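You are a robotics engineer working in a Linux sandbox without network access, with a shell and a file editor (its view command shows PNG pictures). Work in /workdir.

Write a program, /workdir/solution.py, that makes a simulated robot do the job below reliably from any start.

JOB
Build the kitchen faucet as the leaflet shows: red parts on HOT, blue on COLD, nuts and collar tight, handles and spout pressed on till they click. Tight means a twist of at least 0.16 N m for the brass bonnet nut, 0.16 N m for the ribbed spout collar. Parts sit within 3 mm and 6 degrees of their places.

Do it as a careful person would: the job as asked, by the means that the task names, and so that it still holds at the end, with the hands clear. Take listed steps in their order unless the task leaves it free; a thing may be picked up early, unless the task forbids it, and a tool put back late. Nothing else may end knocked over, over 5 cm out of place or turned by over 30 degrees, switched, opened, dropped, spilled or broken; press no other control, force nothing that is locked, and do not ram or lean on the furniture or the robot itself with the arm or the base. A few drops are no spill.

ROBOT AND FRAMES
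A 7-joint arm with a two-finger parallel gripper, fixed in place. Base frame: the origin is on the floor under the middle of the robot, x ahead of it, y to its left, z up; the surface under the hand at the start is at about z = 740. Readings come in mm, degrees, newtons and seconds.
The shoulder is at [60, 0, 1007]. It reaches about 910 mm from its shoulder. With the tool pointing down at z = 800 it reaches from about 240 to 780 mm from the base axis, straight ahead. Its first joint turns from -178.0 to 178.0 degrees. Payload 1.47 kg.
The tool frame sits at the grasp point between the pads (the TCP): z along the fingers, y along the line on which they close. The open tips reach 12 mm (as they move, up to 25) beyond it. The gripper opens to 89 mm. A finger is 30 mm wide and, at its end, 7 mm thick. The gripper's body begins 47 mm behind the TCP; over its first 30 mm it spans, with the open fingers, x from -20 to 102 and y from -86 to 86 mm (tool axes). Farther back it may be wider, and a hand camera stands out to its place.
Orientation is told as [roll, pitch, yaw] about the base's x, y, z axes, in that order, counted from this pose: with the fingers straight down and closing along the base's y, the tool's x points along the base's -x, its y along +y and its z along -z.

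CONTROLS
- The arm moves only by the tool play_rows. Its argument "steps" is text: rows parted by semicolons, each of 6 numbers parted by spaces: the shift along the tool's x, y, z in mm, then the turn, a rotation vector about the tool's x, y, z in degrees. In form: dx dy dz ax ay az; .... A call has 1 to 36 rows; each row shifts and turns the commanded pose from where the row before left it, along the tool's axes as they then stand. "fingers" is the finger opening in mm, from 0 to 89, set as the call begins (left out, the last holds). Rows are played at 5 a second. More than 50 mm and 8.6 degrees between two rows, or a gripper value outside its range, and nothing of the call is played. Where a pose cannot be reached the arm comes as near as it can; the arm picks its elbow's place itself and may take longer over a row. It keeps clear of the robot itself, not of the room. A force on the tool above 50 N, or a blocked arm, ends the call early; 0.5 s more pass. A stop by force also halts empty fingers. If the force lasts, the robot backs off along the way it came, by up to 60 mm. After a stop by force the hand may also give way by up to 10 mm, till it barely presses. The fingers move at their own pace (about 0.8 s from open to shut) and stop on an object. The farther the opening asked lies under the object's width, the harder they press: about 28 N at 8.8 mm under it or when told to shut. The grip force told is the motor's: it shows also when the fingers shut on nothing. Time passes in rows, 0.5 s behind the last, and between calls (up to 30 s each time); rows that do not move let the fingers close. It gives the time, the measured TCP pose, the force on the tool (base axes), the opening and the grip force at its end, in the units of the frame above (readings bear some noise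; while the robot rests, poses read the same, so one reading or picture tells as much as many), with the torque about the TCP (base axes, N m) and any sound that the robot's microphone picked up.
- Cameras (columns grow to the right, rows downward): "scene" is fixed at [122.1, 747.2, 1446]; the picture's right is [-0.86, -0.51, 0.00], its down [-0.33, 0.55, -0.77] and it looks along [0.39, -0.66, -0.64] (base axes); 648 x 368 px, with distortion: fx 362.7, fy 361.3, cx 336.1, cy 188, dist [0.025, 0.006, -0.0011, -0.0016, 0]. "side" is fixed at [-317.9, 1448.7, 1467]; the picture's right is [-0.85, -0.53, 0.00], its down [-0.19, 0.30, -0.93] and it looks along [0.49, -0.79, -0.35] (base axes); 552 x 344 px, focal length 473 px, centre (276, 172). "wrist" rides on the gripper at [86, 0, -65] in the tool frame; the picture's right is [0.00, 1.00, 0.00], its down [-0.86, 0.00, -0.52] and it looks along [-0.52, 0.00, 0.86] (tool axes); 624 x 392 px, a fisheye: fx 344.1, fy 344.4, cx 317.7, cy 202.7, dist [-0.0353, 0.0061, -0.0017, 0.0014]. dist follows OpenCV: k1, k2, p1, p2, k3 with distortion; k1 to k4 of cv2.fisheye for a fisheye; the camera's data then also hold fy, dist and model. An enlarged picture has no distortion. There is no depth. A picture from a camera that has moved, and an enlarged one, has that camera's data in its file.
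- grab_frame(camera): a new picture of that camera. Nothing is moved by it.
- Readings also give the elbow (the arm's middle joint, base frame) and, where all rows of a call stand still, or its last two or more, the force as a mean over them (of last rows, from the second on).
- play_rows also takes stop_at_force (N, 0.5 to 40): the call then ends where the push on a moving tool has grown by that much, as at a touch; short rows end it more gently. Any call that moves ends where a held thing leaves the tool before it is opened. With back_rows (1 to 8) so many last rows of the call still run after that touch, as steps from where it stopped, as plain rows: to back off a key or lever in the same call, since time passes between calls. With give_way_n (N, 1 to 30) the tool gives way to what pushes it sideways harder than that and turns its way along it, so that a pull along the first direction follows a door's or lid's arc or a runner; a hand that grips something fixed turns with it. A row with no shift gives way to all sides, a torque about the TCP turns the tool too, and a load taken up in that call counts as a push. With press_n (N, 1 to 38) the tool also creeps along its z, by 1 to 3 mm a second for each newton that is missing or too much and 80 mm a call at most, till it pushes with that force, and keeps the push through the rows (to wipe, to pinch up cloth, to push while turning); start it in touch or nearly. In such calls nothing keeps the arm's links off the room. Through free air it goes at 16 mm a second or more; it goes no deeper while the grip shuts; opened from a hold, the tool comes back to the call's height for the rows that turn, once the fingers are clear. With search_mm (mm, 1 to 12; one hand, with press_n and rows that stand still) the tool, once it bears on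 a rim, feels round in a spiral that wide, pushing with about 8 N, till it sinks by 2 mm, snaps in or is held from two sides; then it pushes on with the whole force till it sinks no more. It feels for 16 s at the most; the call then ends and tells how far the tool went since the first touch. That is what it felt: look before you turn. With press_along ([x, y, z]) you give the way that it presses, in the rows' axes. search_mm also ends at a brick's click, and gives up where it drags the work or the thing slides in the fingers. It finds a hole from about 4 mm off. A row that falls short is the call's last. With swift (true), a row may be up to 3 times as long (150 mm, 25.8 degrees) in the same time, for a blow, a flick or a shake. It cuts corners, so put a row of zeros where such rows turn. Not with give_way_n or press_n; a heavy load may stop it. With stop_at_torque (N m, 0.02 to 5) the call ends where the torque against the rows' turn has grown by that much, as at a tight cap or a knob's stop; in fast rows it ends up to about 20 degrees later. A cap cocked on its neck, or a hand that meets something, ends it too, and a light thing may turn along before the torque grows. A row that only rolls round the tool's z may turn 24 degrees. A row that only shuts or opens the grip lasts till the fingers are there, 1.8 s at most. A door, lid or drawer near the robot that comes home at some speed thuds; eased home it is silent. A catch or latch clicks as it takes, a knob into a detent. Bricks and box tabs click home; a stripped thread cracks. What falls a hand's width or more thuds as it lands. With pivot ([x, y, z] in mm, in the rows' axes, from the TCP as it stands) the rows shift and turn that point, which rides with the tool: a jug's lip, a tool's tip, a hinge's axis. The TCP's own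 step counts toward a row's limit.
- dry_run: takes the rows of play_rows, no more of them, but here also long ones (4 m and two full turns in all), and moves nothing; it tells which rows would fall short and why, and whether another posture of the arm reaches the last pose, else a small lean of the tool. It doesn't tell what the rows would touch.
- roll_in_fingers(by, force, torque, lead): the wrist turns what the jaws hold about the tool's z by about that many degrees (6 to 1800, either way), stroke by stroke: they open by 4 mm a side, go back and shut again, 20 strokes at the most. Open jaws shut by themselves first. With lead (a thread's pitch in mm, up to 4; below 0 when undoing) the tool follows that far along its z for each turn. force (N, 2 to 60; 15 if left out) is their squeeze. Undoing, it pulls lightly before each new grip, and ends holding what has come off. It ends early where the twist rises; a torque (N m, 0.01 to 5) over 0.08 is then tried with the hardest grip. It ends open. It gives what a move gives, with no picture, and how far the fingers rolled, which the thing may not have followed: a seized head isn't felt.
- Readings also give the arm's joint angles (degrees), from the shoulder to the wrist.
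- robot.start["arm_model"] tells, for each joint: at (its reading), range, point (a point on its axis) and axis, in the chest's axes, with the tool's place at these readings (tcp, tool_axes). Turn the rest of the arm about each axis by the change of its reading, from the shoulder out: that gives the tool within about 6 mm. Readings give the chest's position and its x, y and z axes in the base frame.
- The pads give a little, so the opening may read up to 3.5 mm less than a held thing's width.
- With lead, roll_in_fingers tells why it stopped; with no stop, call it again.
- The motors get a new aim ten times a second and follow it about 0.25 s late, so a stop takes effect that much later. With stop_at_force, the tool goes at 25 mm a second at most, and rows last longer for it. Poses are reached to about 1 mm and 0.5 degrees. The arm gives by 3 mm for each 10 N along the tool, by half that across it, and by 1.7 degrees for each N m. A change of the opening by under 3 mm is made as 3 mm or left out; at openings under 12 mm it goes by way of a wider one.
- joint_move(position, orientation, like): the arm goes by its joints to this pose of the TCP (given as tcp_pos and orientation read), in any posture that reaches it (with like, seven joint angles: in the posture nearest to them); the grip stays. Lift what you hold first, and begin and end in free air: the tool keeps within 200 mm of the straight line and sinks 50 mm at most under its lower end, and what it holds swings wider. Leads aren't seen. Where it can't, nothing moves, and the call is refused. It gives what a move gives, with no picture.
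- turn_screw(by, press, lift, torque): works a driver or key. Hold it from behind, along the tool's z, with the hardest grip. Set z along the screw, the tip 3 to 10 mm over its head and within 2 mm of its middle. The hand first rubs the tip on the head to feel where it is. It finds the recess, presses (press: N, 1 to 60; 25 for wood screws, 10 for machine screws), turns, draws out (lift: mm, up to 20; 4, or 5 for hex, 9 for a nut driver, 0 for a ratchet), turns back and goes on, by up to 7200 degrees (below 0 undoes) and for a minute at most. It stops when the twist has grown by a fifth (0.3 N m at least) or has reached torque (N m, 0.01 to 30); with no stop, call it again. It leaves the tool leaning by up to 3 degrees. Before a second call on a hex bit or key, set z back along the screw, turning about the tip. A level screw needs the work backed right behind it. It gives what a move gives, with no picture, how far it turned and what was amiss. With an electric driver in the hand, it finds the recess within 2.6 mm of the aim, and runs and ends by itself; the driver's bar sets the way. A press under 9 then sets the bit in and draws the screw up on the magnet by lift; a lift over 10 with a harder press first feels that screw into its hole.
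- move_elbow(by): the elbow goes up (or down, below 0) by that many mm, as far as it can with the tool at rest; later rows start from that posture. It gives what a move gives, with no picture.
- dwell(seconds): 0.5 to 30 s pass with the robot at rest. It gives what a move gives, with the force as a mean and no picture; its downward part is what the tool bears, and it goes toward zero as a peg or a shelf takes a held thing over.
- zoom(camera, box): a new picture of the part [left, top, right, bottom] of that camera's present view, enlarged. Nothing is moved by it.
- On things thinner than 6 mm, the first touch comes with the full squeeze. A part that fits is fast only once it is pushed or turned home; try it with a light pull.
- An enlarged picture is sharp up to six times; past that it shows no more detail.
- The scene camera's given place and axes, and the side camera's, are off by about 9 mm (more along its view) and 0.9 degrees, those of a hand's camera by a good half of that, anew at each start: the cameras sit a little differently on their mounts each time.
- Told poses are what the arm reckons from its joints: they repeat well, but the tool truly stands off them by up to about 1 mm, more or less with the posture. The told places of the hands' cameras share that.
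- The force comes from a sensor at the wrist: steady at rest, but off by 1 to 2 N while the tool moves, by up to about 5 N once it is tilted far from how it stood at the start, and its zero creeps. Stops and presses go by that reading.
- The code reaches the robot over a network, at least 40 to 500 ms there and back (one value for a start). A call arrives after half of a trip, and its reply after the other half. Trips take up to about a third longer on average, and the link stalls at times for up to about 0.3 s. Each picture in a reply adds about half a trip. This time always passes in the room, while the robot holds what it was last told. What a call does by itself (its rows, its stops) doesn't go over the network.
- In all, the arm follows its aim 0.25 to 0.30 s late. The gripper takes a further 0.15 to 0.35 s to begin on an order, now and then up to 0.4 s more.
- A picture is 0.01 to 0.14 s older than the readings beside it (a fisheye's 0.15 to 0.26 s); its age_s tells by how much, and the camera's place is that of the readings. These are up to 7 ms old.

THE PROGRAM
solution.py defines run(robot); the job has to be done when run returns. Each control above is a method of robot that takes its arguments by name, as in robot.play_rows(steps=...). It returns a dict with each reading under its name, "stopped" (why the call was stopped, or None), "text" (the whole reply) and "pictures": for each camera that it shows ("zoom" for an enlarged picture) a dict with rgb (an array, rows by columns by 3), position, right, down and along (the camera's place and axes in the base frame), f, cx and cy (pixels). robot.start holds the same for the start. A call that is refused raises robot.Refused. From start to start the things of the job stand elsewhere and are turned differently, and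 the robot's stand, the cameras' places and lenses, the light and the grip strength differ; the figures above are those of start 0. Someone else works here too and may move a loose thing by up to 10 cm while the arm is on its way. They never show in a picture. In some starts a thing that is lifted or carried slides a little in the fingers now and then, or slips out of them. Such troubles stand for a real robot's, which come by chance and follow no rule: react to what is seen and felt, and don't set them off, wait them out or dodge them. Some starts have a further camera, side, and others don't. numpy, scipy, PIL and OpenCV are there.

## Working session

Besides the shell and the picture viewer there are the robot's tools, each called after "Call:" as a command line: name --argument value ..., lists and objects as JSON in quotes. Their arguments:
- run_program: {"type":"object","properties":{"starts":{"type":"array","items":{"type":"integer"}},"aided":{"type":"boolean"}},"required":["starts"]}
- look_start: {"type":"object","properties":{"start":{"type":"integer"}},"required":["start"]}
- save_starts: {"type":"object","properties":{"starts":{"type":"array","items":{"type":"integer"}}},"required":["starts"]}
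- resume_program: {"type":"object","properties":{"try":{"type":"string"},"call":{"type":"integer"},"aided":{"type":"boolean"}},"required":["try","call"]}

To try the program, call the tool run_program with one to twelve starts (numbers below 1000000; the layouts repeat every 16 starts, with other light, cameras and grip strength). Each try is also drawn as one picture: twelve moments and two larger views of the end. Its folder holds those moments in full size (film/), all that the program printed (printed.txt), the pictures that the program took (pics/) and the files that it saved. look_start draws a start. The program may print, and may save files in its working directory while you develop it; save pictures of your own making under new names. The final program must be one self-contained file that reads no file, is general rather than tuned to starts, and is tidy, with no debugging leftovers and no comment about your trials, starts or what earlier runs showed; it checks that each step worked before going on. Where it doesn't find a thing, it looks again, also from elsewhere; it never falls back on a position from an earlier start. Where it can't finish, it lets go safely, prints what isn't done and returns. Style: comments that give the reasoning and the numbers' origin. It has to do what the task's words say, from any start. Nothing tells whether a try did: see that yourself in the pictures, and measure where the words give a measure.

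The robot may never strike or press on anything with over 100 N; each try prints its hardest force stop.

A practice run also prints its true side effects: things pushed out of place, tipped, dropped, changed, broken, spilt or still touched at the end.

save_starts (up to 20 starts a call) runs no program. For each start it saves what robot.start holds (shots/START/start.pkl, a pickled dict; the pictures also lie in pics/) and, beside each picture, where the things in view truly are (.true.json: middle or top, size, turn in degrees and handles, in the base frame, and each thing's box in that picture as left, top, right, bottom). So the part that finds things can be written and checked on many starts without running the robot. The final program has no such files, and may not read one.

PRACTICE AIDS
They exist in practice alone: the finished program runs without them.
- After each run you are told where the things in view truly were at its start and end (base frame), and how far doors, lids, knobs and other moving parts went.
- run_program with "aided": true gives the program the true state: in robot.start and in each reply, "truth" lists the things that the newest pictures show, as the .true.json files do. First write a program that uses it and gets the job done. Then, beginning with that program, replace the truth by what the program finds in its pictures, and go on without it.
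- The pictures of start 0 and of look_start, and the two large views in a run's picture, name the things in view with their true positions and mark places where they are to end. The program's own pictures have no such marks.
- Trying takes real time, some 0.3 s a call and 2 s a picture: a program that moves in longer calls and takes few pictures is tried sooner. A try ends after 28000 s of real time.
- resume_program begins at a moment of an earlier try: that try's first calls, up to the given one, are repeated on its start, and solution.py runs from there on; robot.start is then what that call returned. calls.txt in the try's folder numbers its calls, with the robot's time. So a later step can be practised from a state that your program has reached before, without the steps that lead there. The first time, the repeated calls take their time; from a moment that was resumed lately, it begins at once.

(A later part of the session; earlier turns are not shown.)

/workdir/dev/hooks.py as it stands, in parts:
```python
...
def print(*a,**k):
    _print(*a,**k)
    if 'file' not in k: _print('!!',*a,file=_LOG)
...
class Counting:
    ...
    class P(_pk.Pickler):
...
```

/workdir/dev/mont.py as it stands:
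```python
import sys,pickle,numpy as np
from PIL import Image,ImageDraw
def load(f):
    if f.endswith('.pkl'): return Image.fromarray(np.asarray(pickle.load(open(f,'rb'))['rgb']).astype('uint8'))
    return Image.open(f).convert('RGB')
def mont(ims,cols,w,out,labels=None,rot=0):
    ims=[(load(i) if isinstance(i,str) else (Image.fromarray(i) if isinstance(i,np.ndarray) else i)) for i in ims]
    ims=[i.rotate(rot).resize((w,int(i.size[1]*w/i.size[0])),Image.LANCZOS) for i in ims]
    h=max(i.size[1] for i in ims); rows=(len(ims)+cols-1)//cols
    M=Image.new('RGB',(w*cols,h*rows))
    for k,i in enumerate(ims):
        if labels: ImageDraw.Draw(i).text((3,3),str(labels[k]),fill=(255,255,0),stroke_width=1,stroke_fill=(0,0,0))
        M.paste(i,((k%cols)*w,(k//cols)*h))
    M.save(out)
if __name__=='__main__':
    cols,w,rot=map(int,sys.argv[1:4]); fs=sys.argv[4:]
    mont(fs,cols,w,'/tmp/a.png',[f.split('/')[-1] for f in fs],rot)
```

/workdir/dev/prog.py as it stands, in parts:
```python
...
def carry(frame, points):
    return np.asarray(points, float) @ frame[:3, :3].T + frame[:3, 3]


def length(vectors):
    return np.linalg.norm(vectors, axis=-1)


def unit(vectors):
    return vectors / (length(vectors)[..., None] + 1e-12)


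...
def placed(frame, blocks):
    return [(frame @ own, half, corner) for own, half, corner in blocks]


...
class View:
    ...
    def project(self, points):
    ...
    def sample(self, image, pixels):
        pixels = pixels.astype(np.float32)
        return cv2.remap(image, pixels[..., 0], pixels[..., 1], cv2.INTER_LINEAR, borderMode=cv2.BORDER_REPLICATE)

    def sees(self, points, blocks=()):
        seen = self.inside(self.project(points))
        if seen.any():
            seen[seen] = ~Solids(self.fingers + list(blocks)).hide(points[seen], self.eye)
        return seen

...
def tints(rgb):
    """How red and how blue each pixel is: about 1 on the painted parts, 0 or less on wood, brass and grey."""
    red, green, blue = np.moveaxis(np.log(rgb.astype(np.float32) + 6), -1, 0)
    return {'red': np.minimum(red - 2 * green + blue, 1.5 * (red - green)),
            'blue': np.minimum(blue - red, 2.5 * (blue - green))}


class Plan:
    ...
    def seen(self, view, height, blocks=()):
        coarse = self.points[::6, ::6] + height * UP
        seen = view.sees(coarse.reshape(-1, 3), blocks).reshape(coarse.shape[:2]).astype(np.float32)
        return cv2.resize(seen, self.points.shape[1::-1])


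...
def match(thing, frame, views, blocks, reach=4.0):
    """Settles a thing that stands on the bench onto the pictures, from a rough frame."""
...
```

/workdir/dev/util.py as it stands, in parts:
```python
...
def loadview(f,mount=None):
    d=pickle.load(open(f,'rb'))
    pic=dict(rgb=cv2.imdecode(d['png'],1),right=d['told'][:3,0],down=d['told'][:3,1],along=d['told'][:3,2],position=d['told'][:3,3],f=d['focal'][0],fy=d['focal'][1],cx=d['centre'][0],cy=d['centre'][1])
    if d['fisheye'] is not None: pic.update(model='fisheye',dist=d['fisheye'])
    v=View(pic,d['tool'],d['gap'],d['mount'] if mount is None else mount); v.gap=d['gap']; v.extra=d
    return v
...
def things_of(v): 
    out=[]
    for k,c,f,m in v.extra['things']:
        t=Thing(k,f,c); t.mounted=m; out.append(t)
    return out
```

```bash
cd /workdir && for s in 17 28; do echo "=== $s"; grep -vE '^      [pq]|^    [a-z_]+ <' runs/034_start$s/log.txt | sed -n '/close calib/,$p' | cut -c1-150 | head -48; done; echo; tail -22 runs/034_start20/log.txt | cut -c1-200
```

```text
=== 17
close calibration 8 [ 0.07 -0.05  0.  ] [-0.1  -0.17  0.13 -0.07  0.03 -0.01] [ 3.61  3.44  4.8  -0.24 -0.21 -0.2 ] [0.86]
grip red cartridge 10.3 (0, 16, 30, np.float64(10.0))
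grip red cartridge 10.3 (0, 16, 30, np.float64(10.0))
   rests [0.69 0.19]
close red cartridge 27 2.71 [-0.27 -0.15  0.  ] 0.0
   rests [0.69 0.16]
close red cartridge 28 2.73 [0.2  0.04 0.  ] 0.0
  in hand red cartridge 29 2.5 [0.68 0.59] [-0.17 -0.26  0.5 ] [ 0.    0.17 -0.  ]
  in hand red cartridge 30 2.5 [0.31 0.63] [0.   0.16 2.66] [-0.    0.05  0.  ]
  in hand red cartridge 31 2.5 [0.72 0.62] [-0.    0.02 -0.02] [ 0.    0.01 -0.  ]
   rests [0.17 0.67]
checked red cartridge 34 [433.97 346.79] 91 2.56
!! red cartridge dropped 0 35 -> lean 90.8 [-0.99  0.12 -0.01] 11.1 off 40
moving aside red cartridge
!!    no grip for the red cartridge
  ## at failure 203.1 [402.6, 293.8, 972.1] [0.3, 29.9, -139.5] F [0.3, 0.0, 0.1] M [0.01, 0.04, 0.0] gap 88.7 
   rests [0.17 0.66]
checked red cartridge 37 [433.89 346.92] 91 2.51
!!    now lean 91.3
moving aside red cartridge
!!    no grip for the red cartridge
  ## at failure 219.6 [401.7, 291.9, 971.6] [0.2, 30.1, -139.6] F [-0.2, 0.1, 0.1] M [0.0, -0.02, -0.02] gap 88.7 
   rests [0.25 0.67]
checked red cartridge 40 [433.9  346.92] 91 2.59
!!    now lean 90.9
moving aside red cartridge
!!    no grip for the red cartridge
  ## at failure 243.4 [403.0, 294.1, 972.4] [-0.2, 29.8, -139.6] F [0.1, 0.0, 0.0] M [0.01, 0.01, -0.01] gap 88.7 
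   rests [0.21 0.66]
checked red cartridge 43 [433.95 346.9 ] 91 2.51
!!    now lean 91.4
grip blue cartridge 0.5 (0, 16, 30, np.float64(0.0))
grip blue cartridge 0.5 (0, 16, 30, np.float64(0.0))
   rests [0.77 0.17]
close blue cartridge 45 3.22 [ 0.08 -0.17  0.  ] 0.0
   rests [0.75 0.25]
close blue cartridge 46 3.09 [-0.07  0.08  0.  ] 0.0
  in hand blue cartridge 47 2.6 [0.76 0.67] [-0.05 -0.1   0.27] [-0.    0.05  0.  ]
  in hand blue cartridge 48 2.62 [0.74 0.65] [-0.09  0.12 -0.02] [ 0.   -0.03  0.  ]
   rests [0.15 0.66]
checked blue cartridge 51 [282.76 321.33] 91 2.73
!! blue cartridge dropped 30 15 -> lean 91.1 [-0.99 -0.15 -0.02] 11.3 off 50
moving aside blue cartridge
!!    no grip for the blue cartridge
  ## at failure 320.7 [232.7, 299.7, 972.6] [0.0, 30.5, 175.2] F [0.0, 0.5, 0.0] M [-0.05, -0.01, -0.05] gap 88.7 
   rests [0.2  0.68]
checked blue cartridge 54 [282.65 321.43] 89 2.89
!!    now lean 89.0
=== 28
close calibration 8 [ 0.05 -0.06  0.  ] [ 0.08 -0.45  0.22 -0.14 -0.07  0.03] [ 1.43  0.3  14.48 -0.32 -0.3  -0.01] [0.82]
grip red cartridge 10.3 (10, 16, 30, np.float64(10.0))
grip red cartridge 10.3 (10, 16, 30, np.float64(10.0))
   rests [0.72 0.23]
close red cartridge 27 2.97 [-0.28 -0.03  0.  ] 0.0
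   rests [0.71 0.24]
close red cartridge 28 2.91 [ 0.09 -0.02  0.  ] 0.0
  in hand red cartridge 29 2.29 [0.7  0.61] [-0.31  0.04  0.43] [-0.    0.26 -0.  ]
  in hand red cartridge 30 2.37 [0.68 0.6 ] [-0.14  0.    0.18] [0.   0.23 0.  ]
  ## play_rows 235.3 [-7.6, 419.2, 911.3] [0.0, 50.3, -142.1] F [-0.3, 0.3, -0.3] M [0.0, -0.05, -0.02] gap 88.8 ["out of reach, approached as far as 
unwind [145.  -0. -46.  84.   0.  97.  61.] 237.9
unwind [-55.  -0. 141.  83.   0.  97.  -0.] 259.5
   rests [0.2  0.63]
checked red cartridge 33 [ 81.84 476.4 ] 91 2.44
!! red cartridge dropped 0 35 -> lean 91.1 [-0.99  0.1  -0.02] 11.3 off 40
moving aside red cartridge
grip red cartridge 99.0 (-40, 20, 34, 84)
   rests [0.23 0.71]
close red cartridge 35 2.88 [1.85 0.13 0.46] 6.8
grip red cartridge 99.6 (-40, 20, 34, 84)
   rests [0.15 0.67]
close red cartridge 37 2.73 [0.83 0.02 0.16] 1.8
   rests [0.13 0.66]
close red cartridge 38 2.93 [ 0.65  0.21 -0.24] 13.4
!!    the red cartridge is not where it was
  ## at failure 291.5 [101.7, 502.4, 849.4] [0.9, 48.7, 51.2] F [-1.1, -0.1, 0.0] M [-0.03, -0.1, 0.06] gap 34.4 
  ## play_rows 307.0 [20.0, 457.8, 914.2] [-0.3, 48.3, -143.3] F [0.0, 0.1, -0.2] M [0.01, -0.02, 0.0] gap 88.8 ["out of reach, approached as far as t
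unwind [68.  0. 27. 83. -0. 97. 58.] 309.8
unwind [-61.   1. 146.  84.  -0.  96.   0.] 330.5
   rests [0.22 0.61]
checked red cartridge 41 [ 81.6  476.54] 89 2.36
!!    now lean 89.2
moving aside red cartridge
grip red cartridge 97.1 (50, 20, 34, 94)
   rests [0.11 0.75]
close red cartridge 43 3.46 [0.01 0.24 0.36] 1.0
   rests [0.03 0.7 ]
close red cartridge 44 2.85 [ 0.1  -0.08  0.54] 0.4
  in hand red cartridge 45 2.49 [0.71 0.62] [-0.59  0.11  0.75] [-0.   -0.16 -0.  ]
  in hand red cartridge 46 2.61 [0.8 0.5] [ 0.11  0.03 -0.06] [-0.    0.07 -0.  ]
  ## play_rows 397.1 [-63.0, 471.9, 1060.3] [-0.2, 52.6, -122.9] F [-0.6, -0.5, 0.1] M [0.05, -0.03, 0.0] gap 88.8 ["out of reach, approached as far a
unwind [130.   0. -25.  83.   0.  97.  48.] 399.3
unwind [-39.   0. 134.  84.  -0.  96.   0.] 419.1
   rests [0.17 0.32]
checked red cartridge 49 [ 19.75 534.51] 0 0.0
   rests [0.2  0.21]
checked red cartridge 50 [310.01 344.51] 0 0.0
   rests [0.08 0.31]

   rests [0.7 0.1]
close red cartridge 27 3.01 [ 0.17 -0.12  0.  ] 0.0
   rests [0.68 0.18]
close red cartridge 28 2.87 [0.41 0.29 0.  ] 0.0
  in hand red cartridge 29 2.06 [0.64 0.56] [-0.54  0.15  0.83] [0.   0.21 0.  ]
  in hand red cartridge 30 2.65 [0.71 0.62] [ 0.   -0.08 -0.22] [-0.   -0.16  0.  ]
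      q [ 87 -22   0 144 -28  73 128] [-57 -15  52   2  27  -8 -25] 154
  ## play_rows 204.7 [64.7, 268.9, 902.7] [0.2, 42.9, 177.1] F [0.1, 0.9, 0.4] M [-0.1, 0.06, -0.09] gap 88.4 ["out of reach, approached as far as the arm can: row 5 (row 5: the arm would meet the rob
      q [118 -19   0 152 -37  76 140] [ 57 -12 -52  -2 -14  17  15] 128
      q [89  0  0 84  0 96 92] [ 58   0 -58   0   0   0   0] 2
unwind [147.  -1. -58.  84.  -0.  96.  92.] 208.2
  ## play_rows 215.0 [48.8, 269.8, 902.7] [-0.1, 44.1, -179.1] F [-0.1, 0.9, 0.5] M [-0.1, 0.06, -0.09] gap 88.4 ["out of reach, approached as far as the arm can: row 11 (row 11: the arm would meet th
      q [122 -18   0 152 -38  76 141] [-102   71  113   -5  -23   37   26] 252
      q [92  1  0 83  0 97 92] [-59  53 120  -5 -54  24  39] 214
unwind [ 10.  13.  94.  82. -13.  98. 102.] 220.0
  ## play_rows 227.5 [48.3, 269.4, 903.3] [-0.2, 44.0, -179.1] F [0.1, 0.8, 0.5] M [-0.09, 0.07, -0.08] gap 88.4 ["out of reach, approached as far as the arm can: row 11 (row 11: the arm would meet th
      q [123 -18   0 152 -38  76 141] [-102   71  113   -5  -23   37   26] 252
      q [92  0  0 83  0 97 91] [-60  54 120  -5 -55  24  39] 218
unwind [  9.  13.  96.  83. -13.  98. 102.] 232.5
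!! red cartridge the arm fell short
    travel < go_to_see < tour < seek < run
  ## at failure 235.1 [39.9, 489.8, 1170.0] [0.2, 0.0, -178.9] F [-0.2, 0.3, -0.3] M [-0.06, -0.02, -0.01] gap 88.4 
```

```bash
cd /workdir && grep -h 'out of reach' runs/034_start*/log.txt runs/030_start*/log.txt | sed -E 's/ F \[.*gap [0-9.]+//' | cut -c16-330 | head -24; grep -vE '^      [pq]|^    [a-z_]+ <|^grip' runs/034_start17/log.txt | sed -n '/blue handle dropped/,$p' | cut -c1-120 | head -60; python3 dev/mont.py 3 620 0 runs/034_start20/pics/000_scene.png runs/034_start20/film/10*.png runs/034_start20/pics/000_side.png; ls runs/034_start20/pics | head -4
```

```text
359.4 [131.1, 270.1, 1114.9] [-0.2, 44.4, -164.6] ["out of reach, approached as far as the arm can: row 10 (row 10: the arm would meet the robot's body; short by 23.0 mm and 7.0 degrees)"]
204.7 [64.7, 268.9, 902.7] [0.2, 42.9, 177.1] ["out of reach, approached as far as the arm can: row 5 (row 5: the arm would meet the robot's body; short by 18.0 mm and 4.0 degrees)"]
215.0 [48.8, 269.8, 902.7] [-0.1, 44.1, -179.1] ["out of reach, approached as far as the arm can: row 11 (row 11: the arm would meet the robot's body; short by 9.0 mm and 1.0 degrees)"]
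227.5 [48.3, 269.4, 903.3] [-0.2, 44.0, -179.1] ["out of reach, approached as far as the arm can: row 11 (row 11: the arm would meet the robot's body; short by 9.0 mm and 1.0 degrees)"]
235.3 [-7.6, 419.2, 911.3] [0.0, 50.3, -142.1] ["out of reach, approached as far as the arm can: row 5 (row 5: the arm would meet the robot's body; short by 18.0 mm and 7.0 degrees)"]
307.0 [20.0, 457.8, 914.2] [-0.3, 48.3, -143.3] ["out of reach, approached as far as the arm can: row 4 (row 4: the arm would meet the robot's body; short by 7.0 mm and 3.0 degrees)"]
397.1 [-63.0, 471.9, 1060.3] [-0.2, 52.6, -122.9] ["out of reach, approached as far as the arm can: row 10 (row 10: the arm would meet the robot's body; short by 11.0 mm and 8.0 degrees)"]
!! blue handle dropped 55 15 -> lean 0.0 [0. 0. 1.] 0.0 off 5
   rests [0.63 0.19 0.16]
close red handle 97 2.28 [-0.18 -0.5   0.  ] 29.1
   rests [0.65 0.17 0.1 ]
close red handle 98 0.0 [-0.02  0.17  0.  ] 0.1
unwind [ 26.  13. -95.  83.  13.  98. -92.] 711.7
   rests [0.06 0.13 0.15]
checked red handle 101 [ 343.41 -198.08] 0 0.59
   rests [0.19 0.16 0.19]
checked red handle 104 [ 345.89 -197.98] 0 0.94
   rests [0.05 0.08 0.08]
checked red handle 105 [ 456.99 -388.96] 0 0.0
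   rests [0.22 0.12 0.15]
checked red handle 112 [ 345.67 -197.71] 0 1.11
   rests [0.63 0.15 0.16]
close red handle 113 2.25 [ 0.01 -0.43  0.  ] 29.0
   rests [0.66 0.13 0.09]
close red handle 114 0.0 [-0.11 -0.24  0.  ] 0.1
   rests [0.07 0.1  0.14]
checked red handle 117 [ 342.59 -198.41] 0 0.55
   rests [0.05 0.1  0.11]
checked red handle 118 [ 130.03 -122.87] 0 0.0
   rests [0.12 0.11 0.16]
checked red handle 121 [ 345.66 -197.8 ] 0 0.65
   rests [0.07 0.07 0.09]
checked red handle 122 [ 453.52 -385.52] 0 0.0
   rests [0.22 0.14 0.17]
checked red handle 129 [ 345.59 -197.82] 0 1.06
   rests [0.63 0.23 0.23]
close red handle 130 2.28 [-0.1  -0.41  0.  ] 26.4
   rests [0.65 0.11 0.15]
close red handle 131 0.0 [-0.26  0.2   0.  ] 0.1
unwind [ 25.  12. -93.  82.  12.  98. -92.] 957.0
   rests [0.16 0.09 0.12]
checked red handle 134 [ 345.47 -197.77] 0 0.77
   rests [0.22 0.16 0.19]
checked red handle 137 [ 345.61 -198.17] 0 1.1
!! red handle the red handle does not keep its place
  ## at failure 994.3 [313.1, -213.4, 957.4] [0.2, 29.9, -154.7] F [0.6, -0.3, -0.2] M [0.05, 0.05, 0.04] gap 88.4 
000_scene.json
000_scene.png
000_side.json
000_side.png
```

View /workdir/start0/pics/000_side.png

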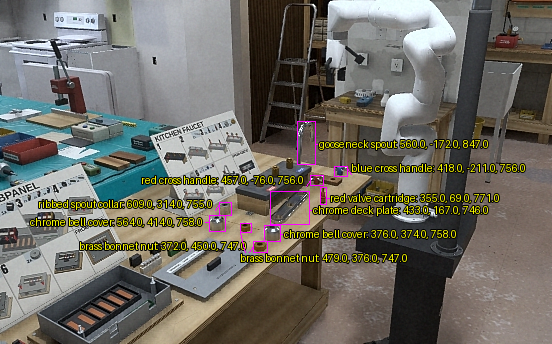

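```bash
cd /workdir/dev && cat > x.py <<'E'
from util import *
fs=[]
for d,n in (('034_start17',97),('034_start17',98),('034_start17',112),('034_start28',49)):
    v=loadview(f'/workdir/runs/{d}/view{n:03d}.pkl'); th=things_of(v)
    cv2.imwrite(f'/tmp/v{n}.png',v.rgb[...,::-1]); fs.append(f'/tmp/v{n}.png')
    t=[t for t in th if t.kind=='handle' and t.colour=='red'][0]
    if t.frame is not None and n<100:
        bl=[b for o in th if o is not t for b in o.blocks]; f=match(t,t.frame,[v],bl,5); P=carry(f,t.shape.paint); seen=v.sees(P,bl+placed(f,t.shape.blocks))
        c=v.sample(v.smooth,v.project(P[seen])[None]); print(n,seen.sum(),np.round(c[0][::4]).tolist(),tints(c)['red'][0][::4])
os.system('python3 mont.py 4 400 0 '+' '.join(fs)+'; cp /tmp/a.png /tmp/b.png')
for s in (0,4,6,10):
    for cam in ('scene','side'):
        f=f'/workdir/shots/{s}/pics/000_{cam}.json'
        if os.path.exists(f): j=json.load(open(f)); print(s,cam,j['position'])
E
python3 x.py; python3 mont.py 3 620 0 ../shots/{0,4,6}/pics/000_scene.png ../shots/{0,4,6}/pics/000_side.png; python3 - <<'E'
import cv2,numpy as np
a=cv2.imread('/tmp/a.png');b=cv2.imread('/tmp/b.png'); w=max(a.shape[1],b.shape[1]); p=lambda x:np.pad(x,((0,0),(0,w-x.shape[1]),(0,0)))
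cv2.imwrite('/tmp/a.png',np.vstack([p(b),p(a)]))
E
```

```text
97 33 [[216.0, 95.0, 94.0], [217.0, 98.0, 97.0], [215.0, 93.0, 92.0], [212.0, 86.0, 84.0], [210.0, 80.0, 78.0], [215.0, 85.0, 83.0], [213.0, 90.0, 89.0], [99.0, 73.0, 54.0], [134.0, 98.0, 72.0]] [0.78 0.76 0.8  0.84 0.89 0.86 0.81 0.01 0.01]
98 30 [[255.0, 255.0, 255.0], [255.0, 255.0, 255.0], [254.0, 253.0, 254.0], [254.0, 233.0, 238.0], [255.0, 226.0, 231.0], [255.0, 254.0, 255.0], [254.0, 254.0, 254.0], [123.0, 49.0, 35.0]] [ 0.   -0.    0.    0.11  0.13  0.   -0.    0.53]Traceback (most recent call last):
  File "/workdir/dev/x.py", line 9, in <module>
    c=v.sample(v.smooth,v.project(P[seen])[None]); print(n,seen.sum(),np.round(c[0][::4]).tolist(),tints(c)['red'][0][::4])
  File "/workdir/dev/prog.py", line 531, in sample
    return cv2.remap(image, pixels[..., 0], pixels[..., 1], cv2.INTER_LINEAR, borderMode=cv2.BORDER_REPLICATE)
           ~~~~~~~~~^^^^^^^^^^^^^^^^^^^^^^^^^^^^^^^^^^^^^^^^^^^^^^^^^^^^^^^^^^^^^^^^^^^^^^^^^^^^^^^^^^^^^^^^^^
cv2.error: OpenCV(4.12.0) /io/opencv/modules/imgproc/src/imgwarp.cpp:1703: error: (-215:Assertion failed) !_map1.empty() in function 'remap'
```

View /tmp/a.png

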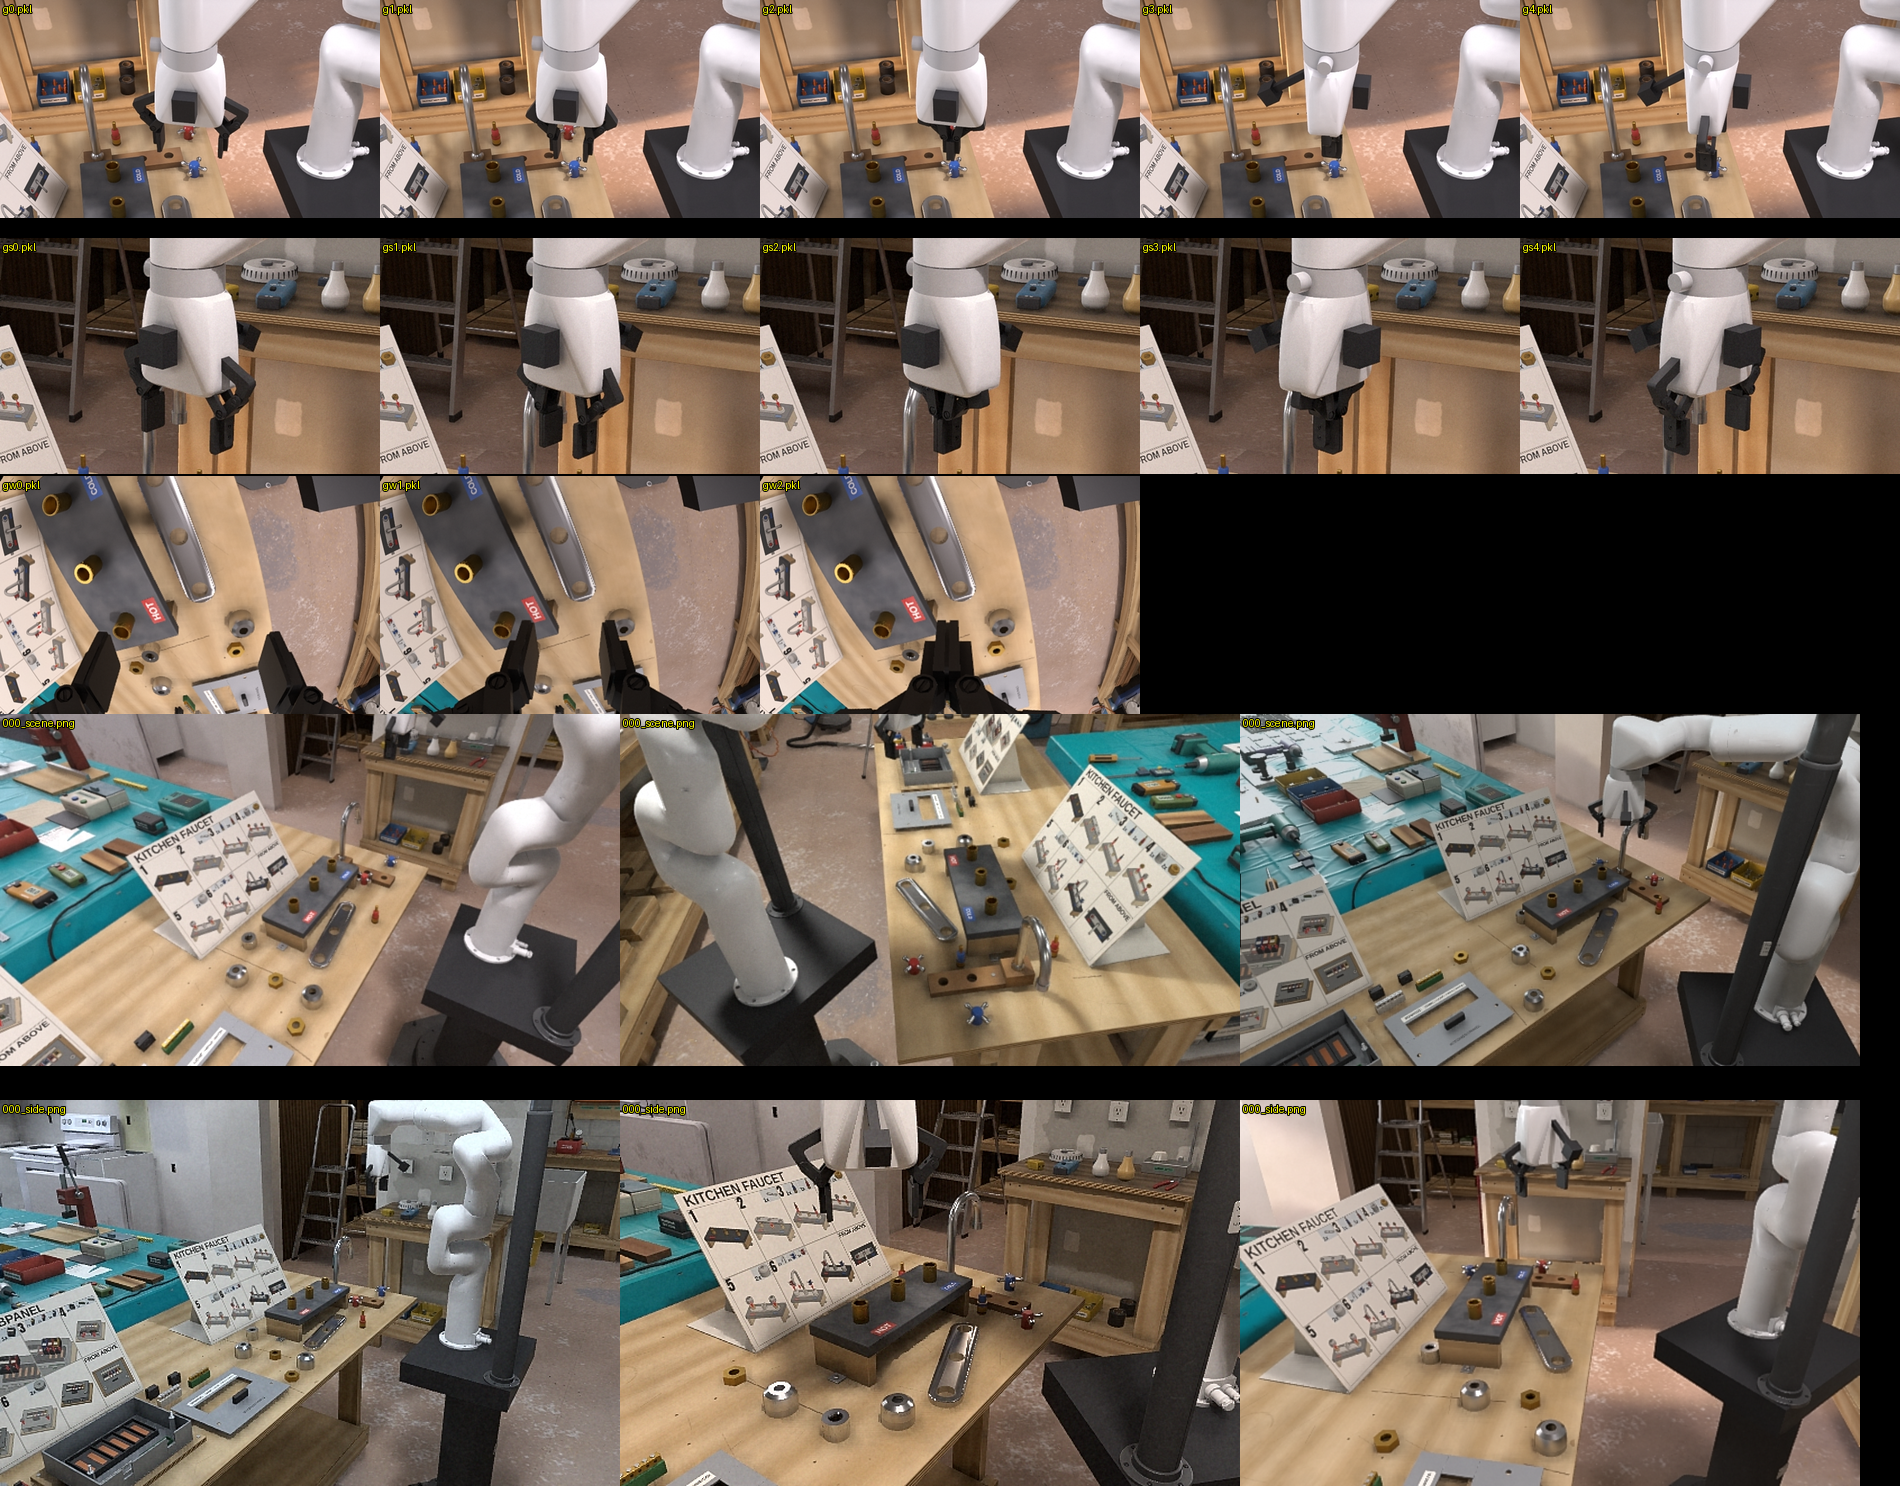

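```bash
cd /workdir/dev && cat > x.py <<'E'
from util import *
def ray(s,cam,u,v):
    j=json.load(open(f'/workdir/shots/{s}/pics/000_{cam}.json')); im=cv2.imread(f'/workdir/shots/{s}/pics/000_{cam}.png'); k=im.shape[1]/620
    p=np.array([[[u*k,v*k]]],float); K=np.array([[j['f'],0,j['cx']],[0,j.get('fy',j['f']),j['cy']],[0,0,1]])
    x,y=cv2.undistortPoints(p,K,np.array(j.get('dist',[0,0,0,0]),float))[0,0]
    return np.array(j['position']),unit(x*np.array(j['right'])+y*np.array(j['down'])+np.array(j['along']))
def at(r,z): return r[0]+r[1]*(z-r[0][2])/r[1][2]
for a in ((0,'scene',556,1025-714),(0,'side',501,280),(4,'scene',786-620,908-714),(6,'scene',1722-1240,1060-714),(6,'side',1778-1240,1392-1100),(4,'side',1154-620,1462-1100)): print(a,at(ray(*a),745))
for a in ((0,'side',400,1365-1100),(0,'side',528,1392-1100),(0,'side',535,1345-1100),(4,'scene',876-620,946-714),(4,'scene',660-620,982-714),(4,'scene',818-620,880-714),(0,'scene',422,1004-714),(0,'scene',470,906-714),(0,'scene',577,912-714)): print('corner',a,at(ray(*a),740))
# width
r1,r2=ray(6,'side',1790-1240,1200-1100),ray(6,'side',1832-1240,1200-1100); print(length(r1[1]-r2[1])*length(r1[0][:2]-(-170,170))/length(r1[1][:2]))
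E
python3 x.py; grep -h -A1 'out of reach' ../runs/034_start28/log.txt | grep ' q ' ; grep -h -A1 'out of reach' ../runs/034_start22/log.txt | grep ' q '; grep -c 'out of reach' ../runs/02[89]*/log.txt ../runs/030*/log.txt | grep -v ':0'
```

```text
(0, 'scene', 556, 311) [-105.68  150.2   745.  ]
(0, 'side', 501, 280) [-92.27 119.68 745.  ]
(4, 'scene', 166, 194) [-91.49 176.06 745.  ]
(6, 'scene', 482, 346) [-119.64  169.31  745.  ]
(6, 'side', 538, 292) [-100.6   185.08  745.  ]
(4, 'side', 534, 362) [-96.42 166.38 745.  ]
corner (0, 'side', 400, 265) [173.68 176.24 740.  ]
corner (0, 'side', 528, 292) [-164.96  136.32  740.  ]
corner (0, 'side', 535, 245) [-127.73 -162.05  740.  ]
corner (4, 'scene', 256, 232) [178.82 218.47 740.  ]
corner (4, 'scene', 40, 268) [-120.71 -124.48  740.  ]
corner (4, 'scene', 198, 166) [-119.22  304.02  740.  ]
corner (0, 'scene', 422, 290) [154.75 246.42 740.  ]
corner (0, 'scene', 470, 192) [ 139.52 -153.86  740.  ]
corner (0, 'scene', 577, 198) [-133.22 -286.8   740.  ]
53.65540822921115
      q [120  -5   0 143 -65  57 127] [ 46  -2 -45   0  -3   4   2] 26
      q [112  -2   0 138 -66  52 122] [-57  -2  56   0   2  -2  -1] 14
../runs/028_start38/log.txt:15
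../runs/028_start42/log.txt:15
../runs/028_start45/log.txt:172
../runs/028_start46/log.txt:2
```

```bash
cd /workdir && wc -l dev/src/* && cat dev/build.sh && ls
```

```text
   112 dev/src/10_head.py
   193 dev/src/20_solids.py
   182 dev/src/30_shapes.py
   229 dev/src/40_vision.py
   124 dev/src/45_finding.py
   333 dev/src/50_motion.py
   292 dev/src/60_bench.py
    81 dev/src/70_grips.py
   354 dev/src/80_hand.py
   285 dev/src/90_job.py
  2185 total
#!/bin/bash
# build.sh: development build with logging; build.sh final: without
cd /workdir; cat dev/src/*.py > dev/prog.py
if [ "$1" = final ]; then grep -vE '^\s*trace(_[a-z]+)?\(' dev/prog.py | sed 's/make_job(robot)/Job(robot)/' > solution.py
else cat dev/prog.py dev/hooks.py "$@" > solution.py; fi
python3 -m py_compile solution.py
__pycache__
dev
pics
runs
shots
solution.py
start0
```

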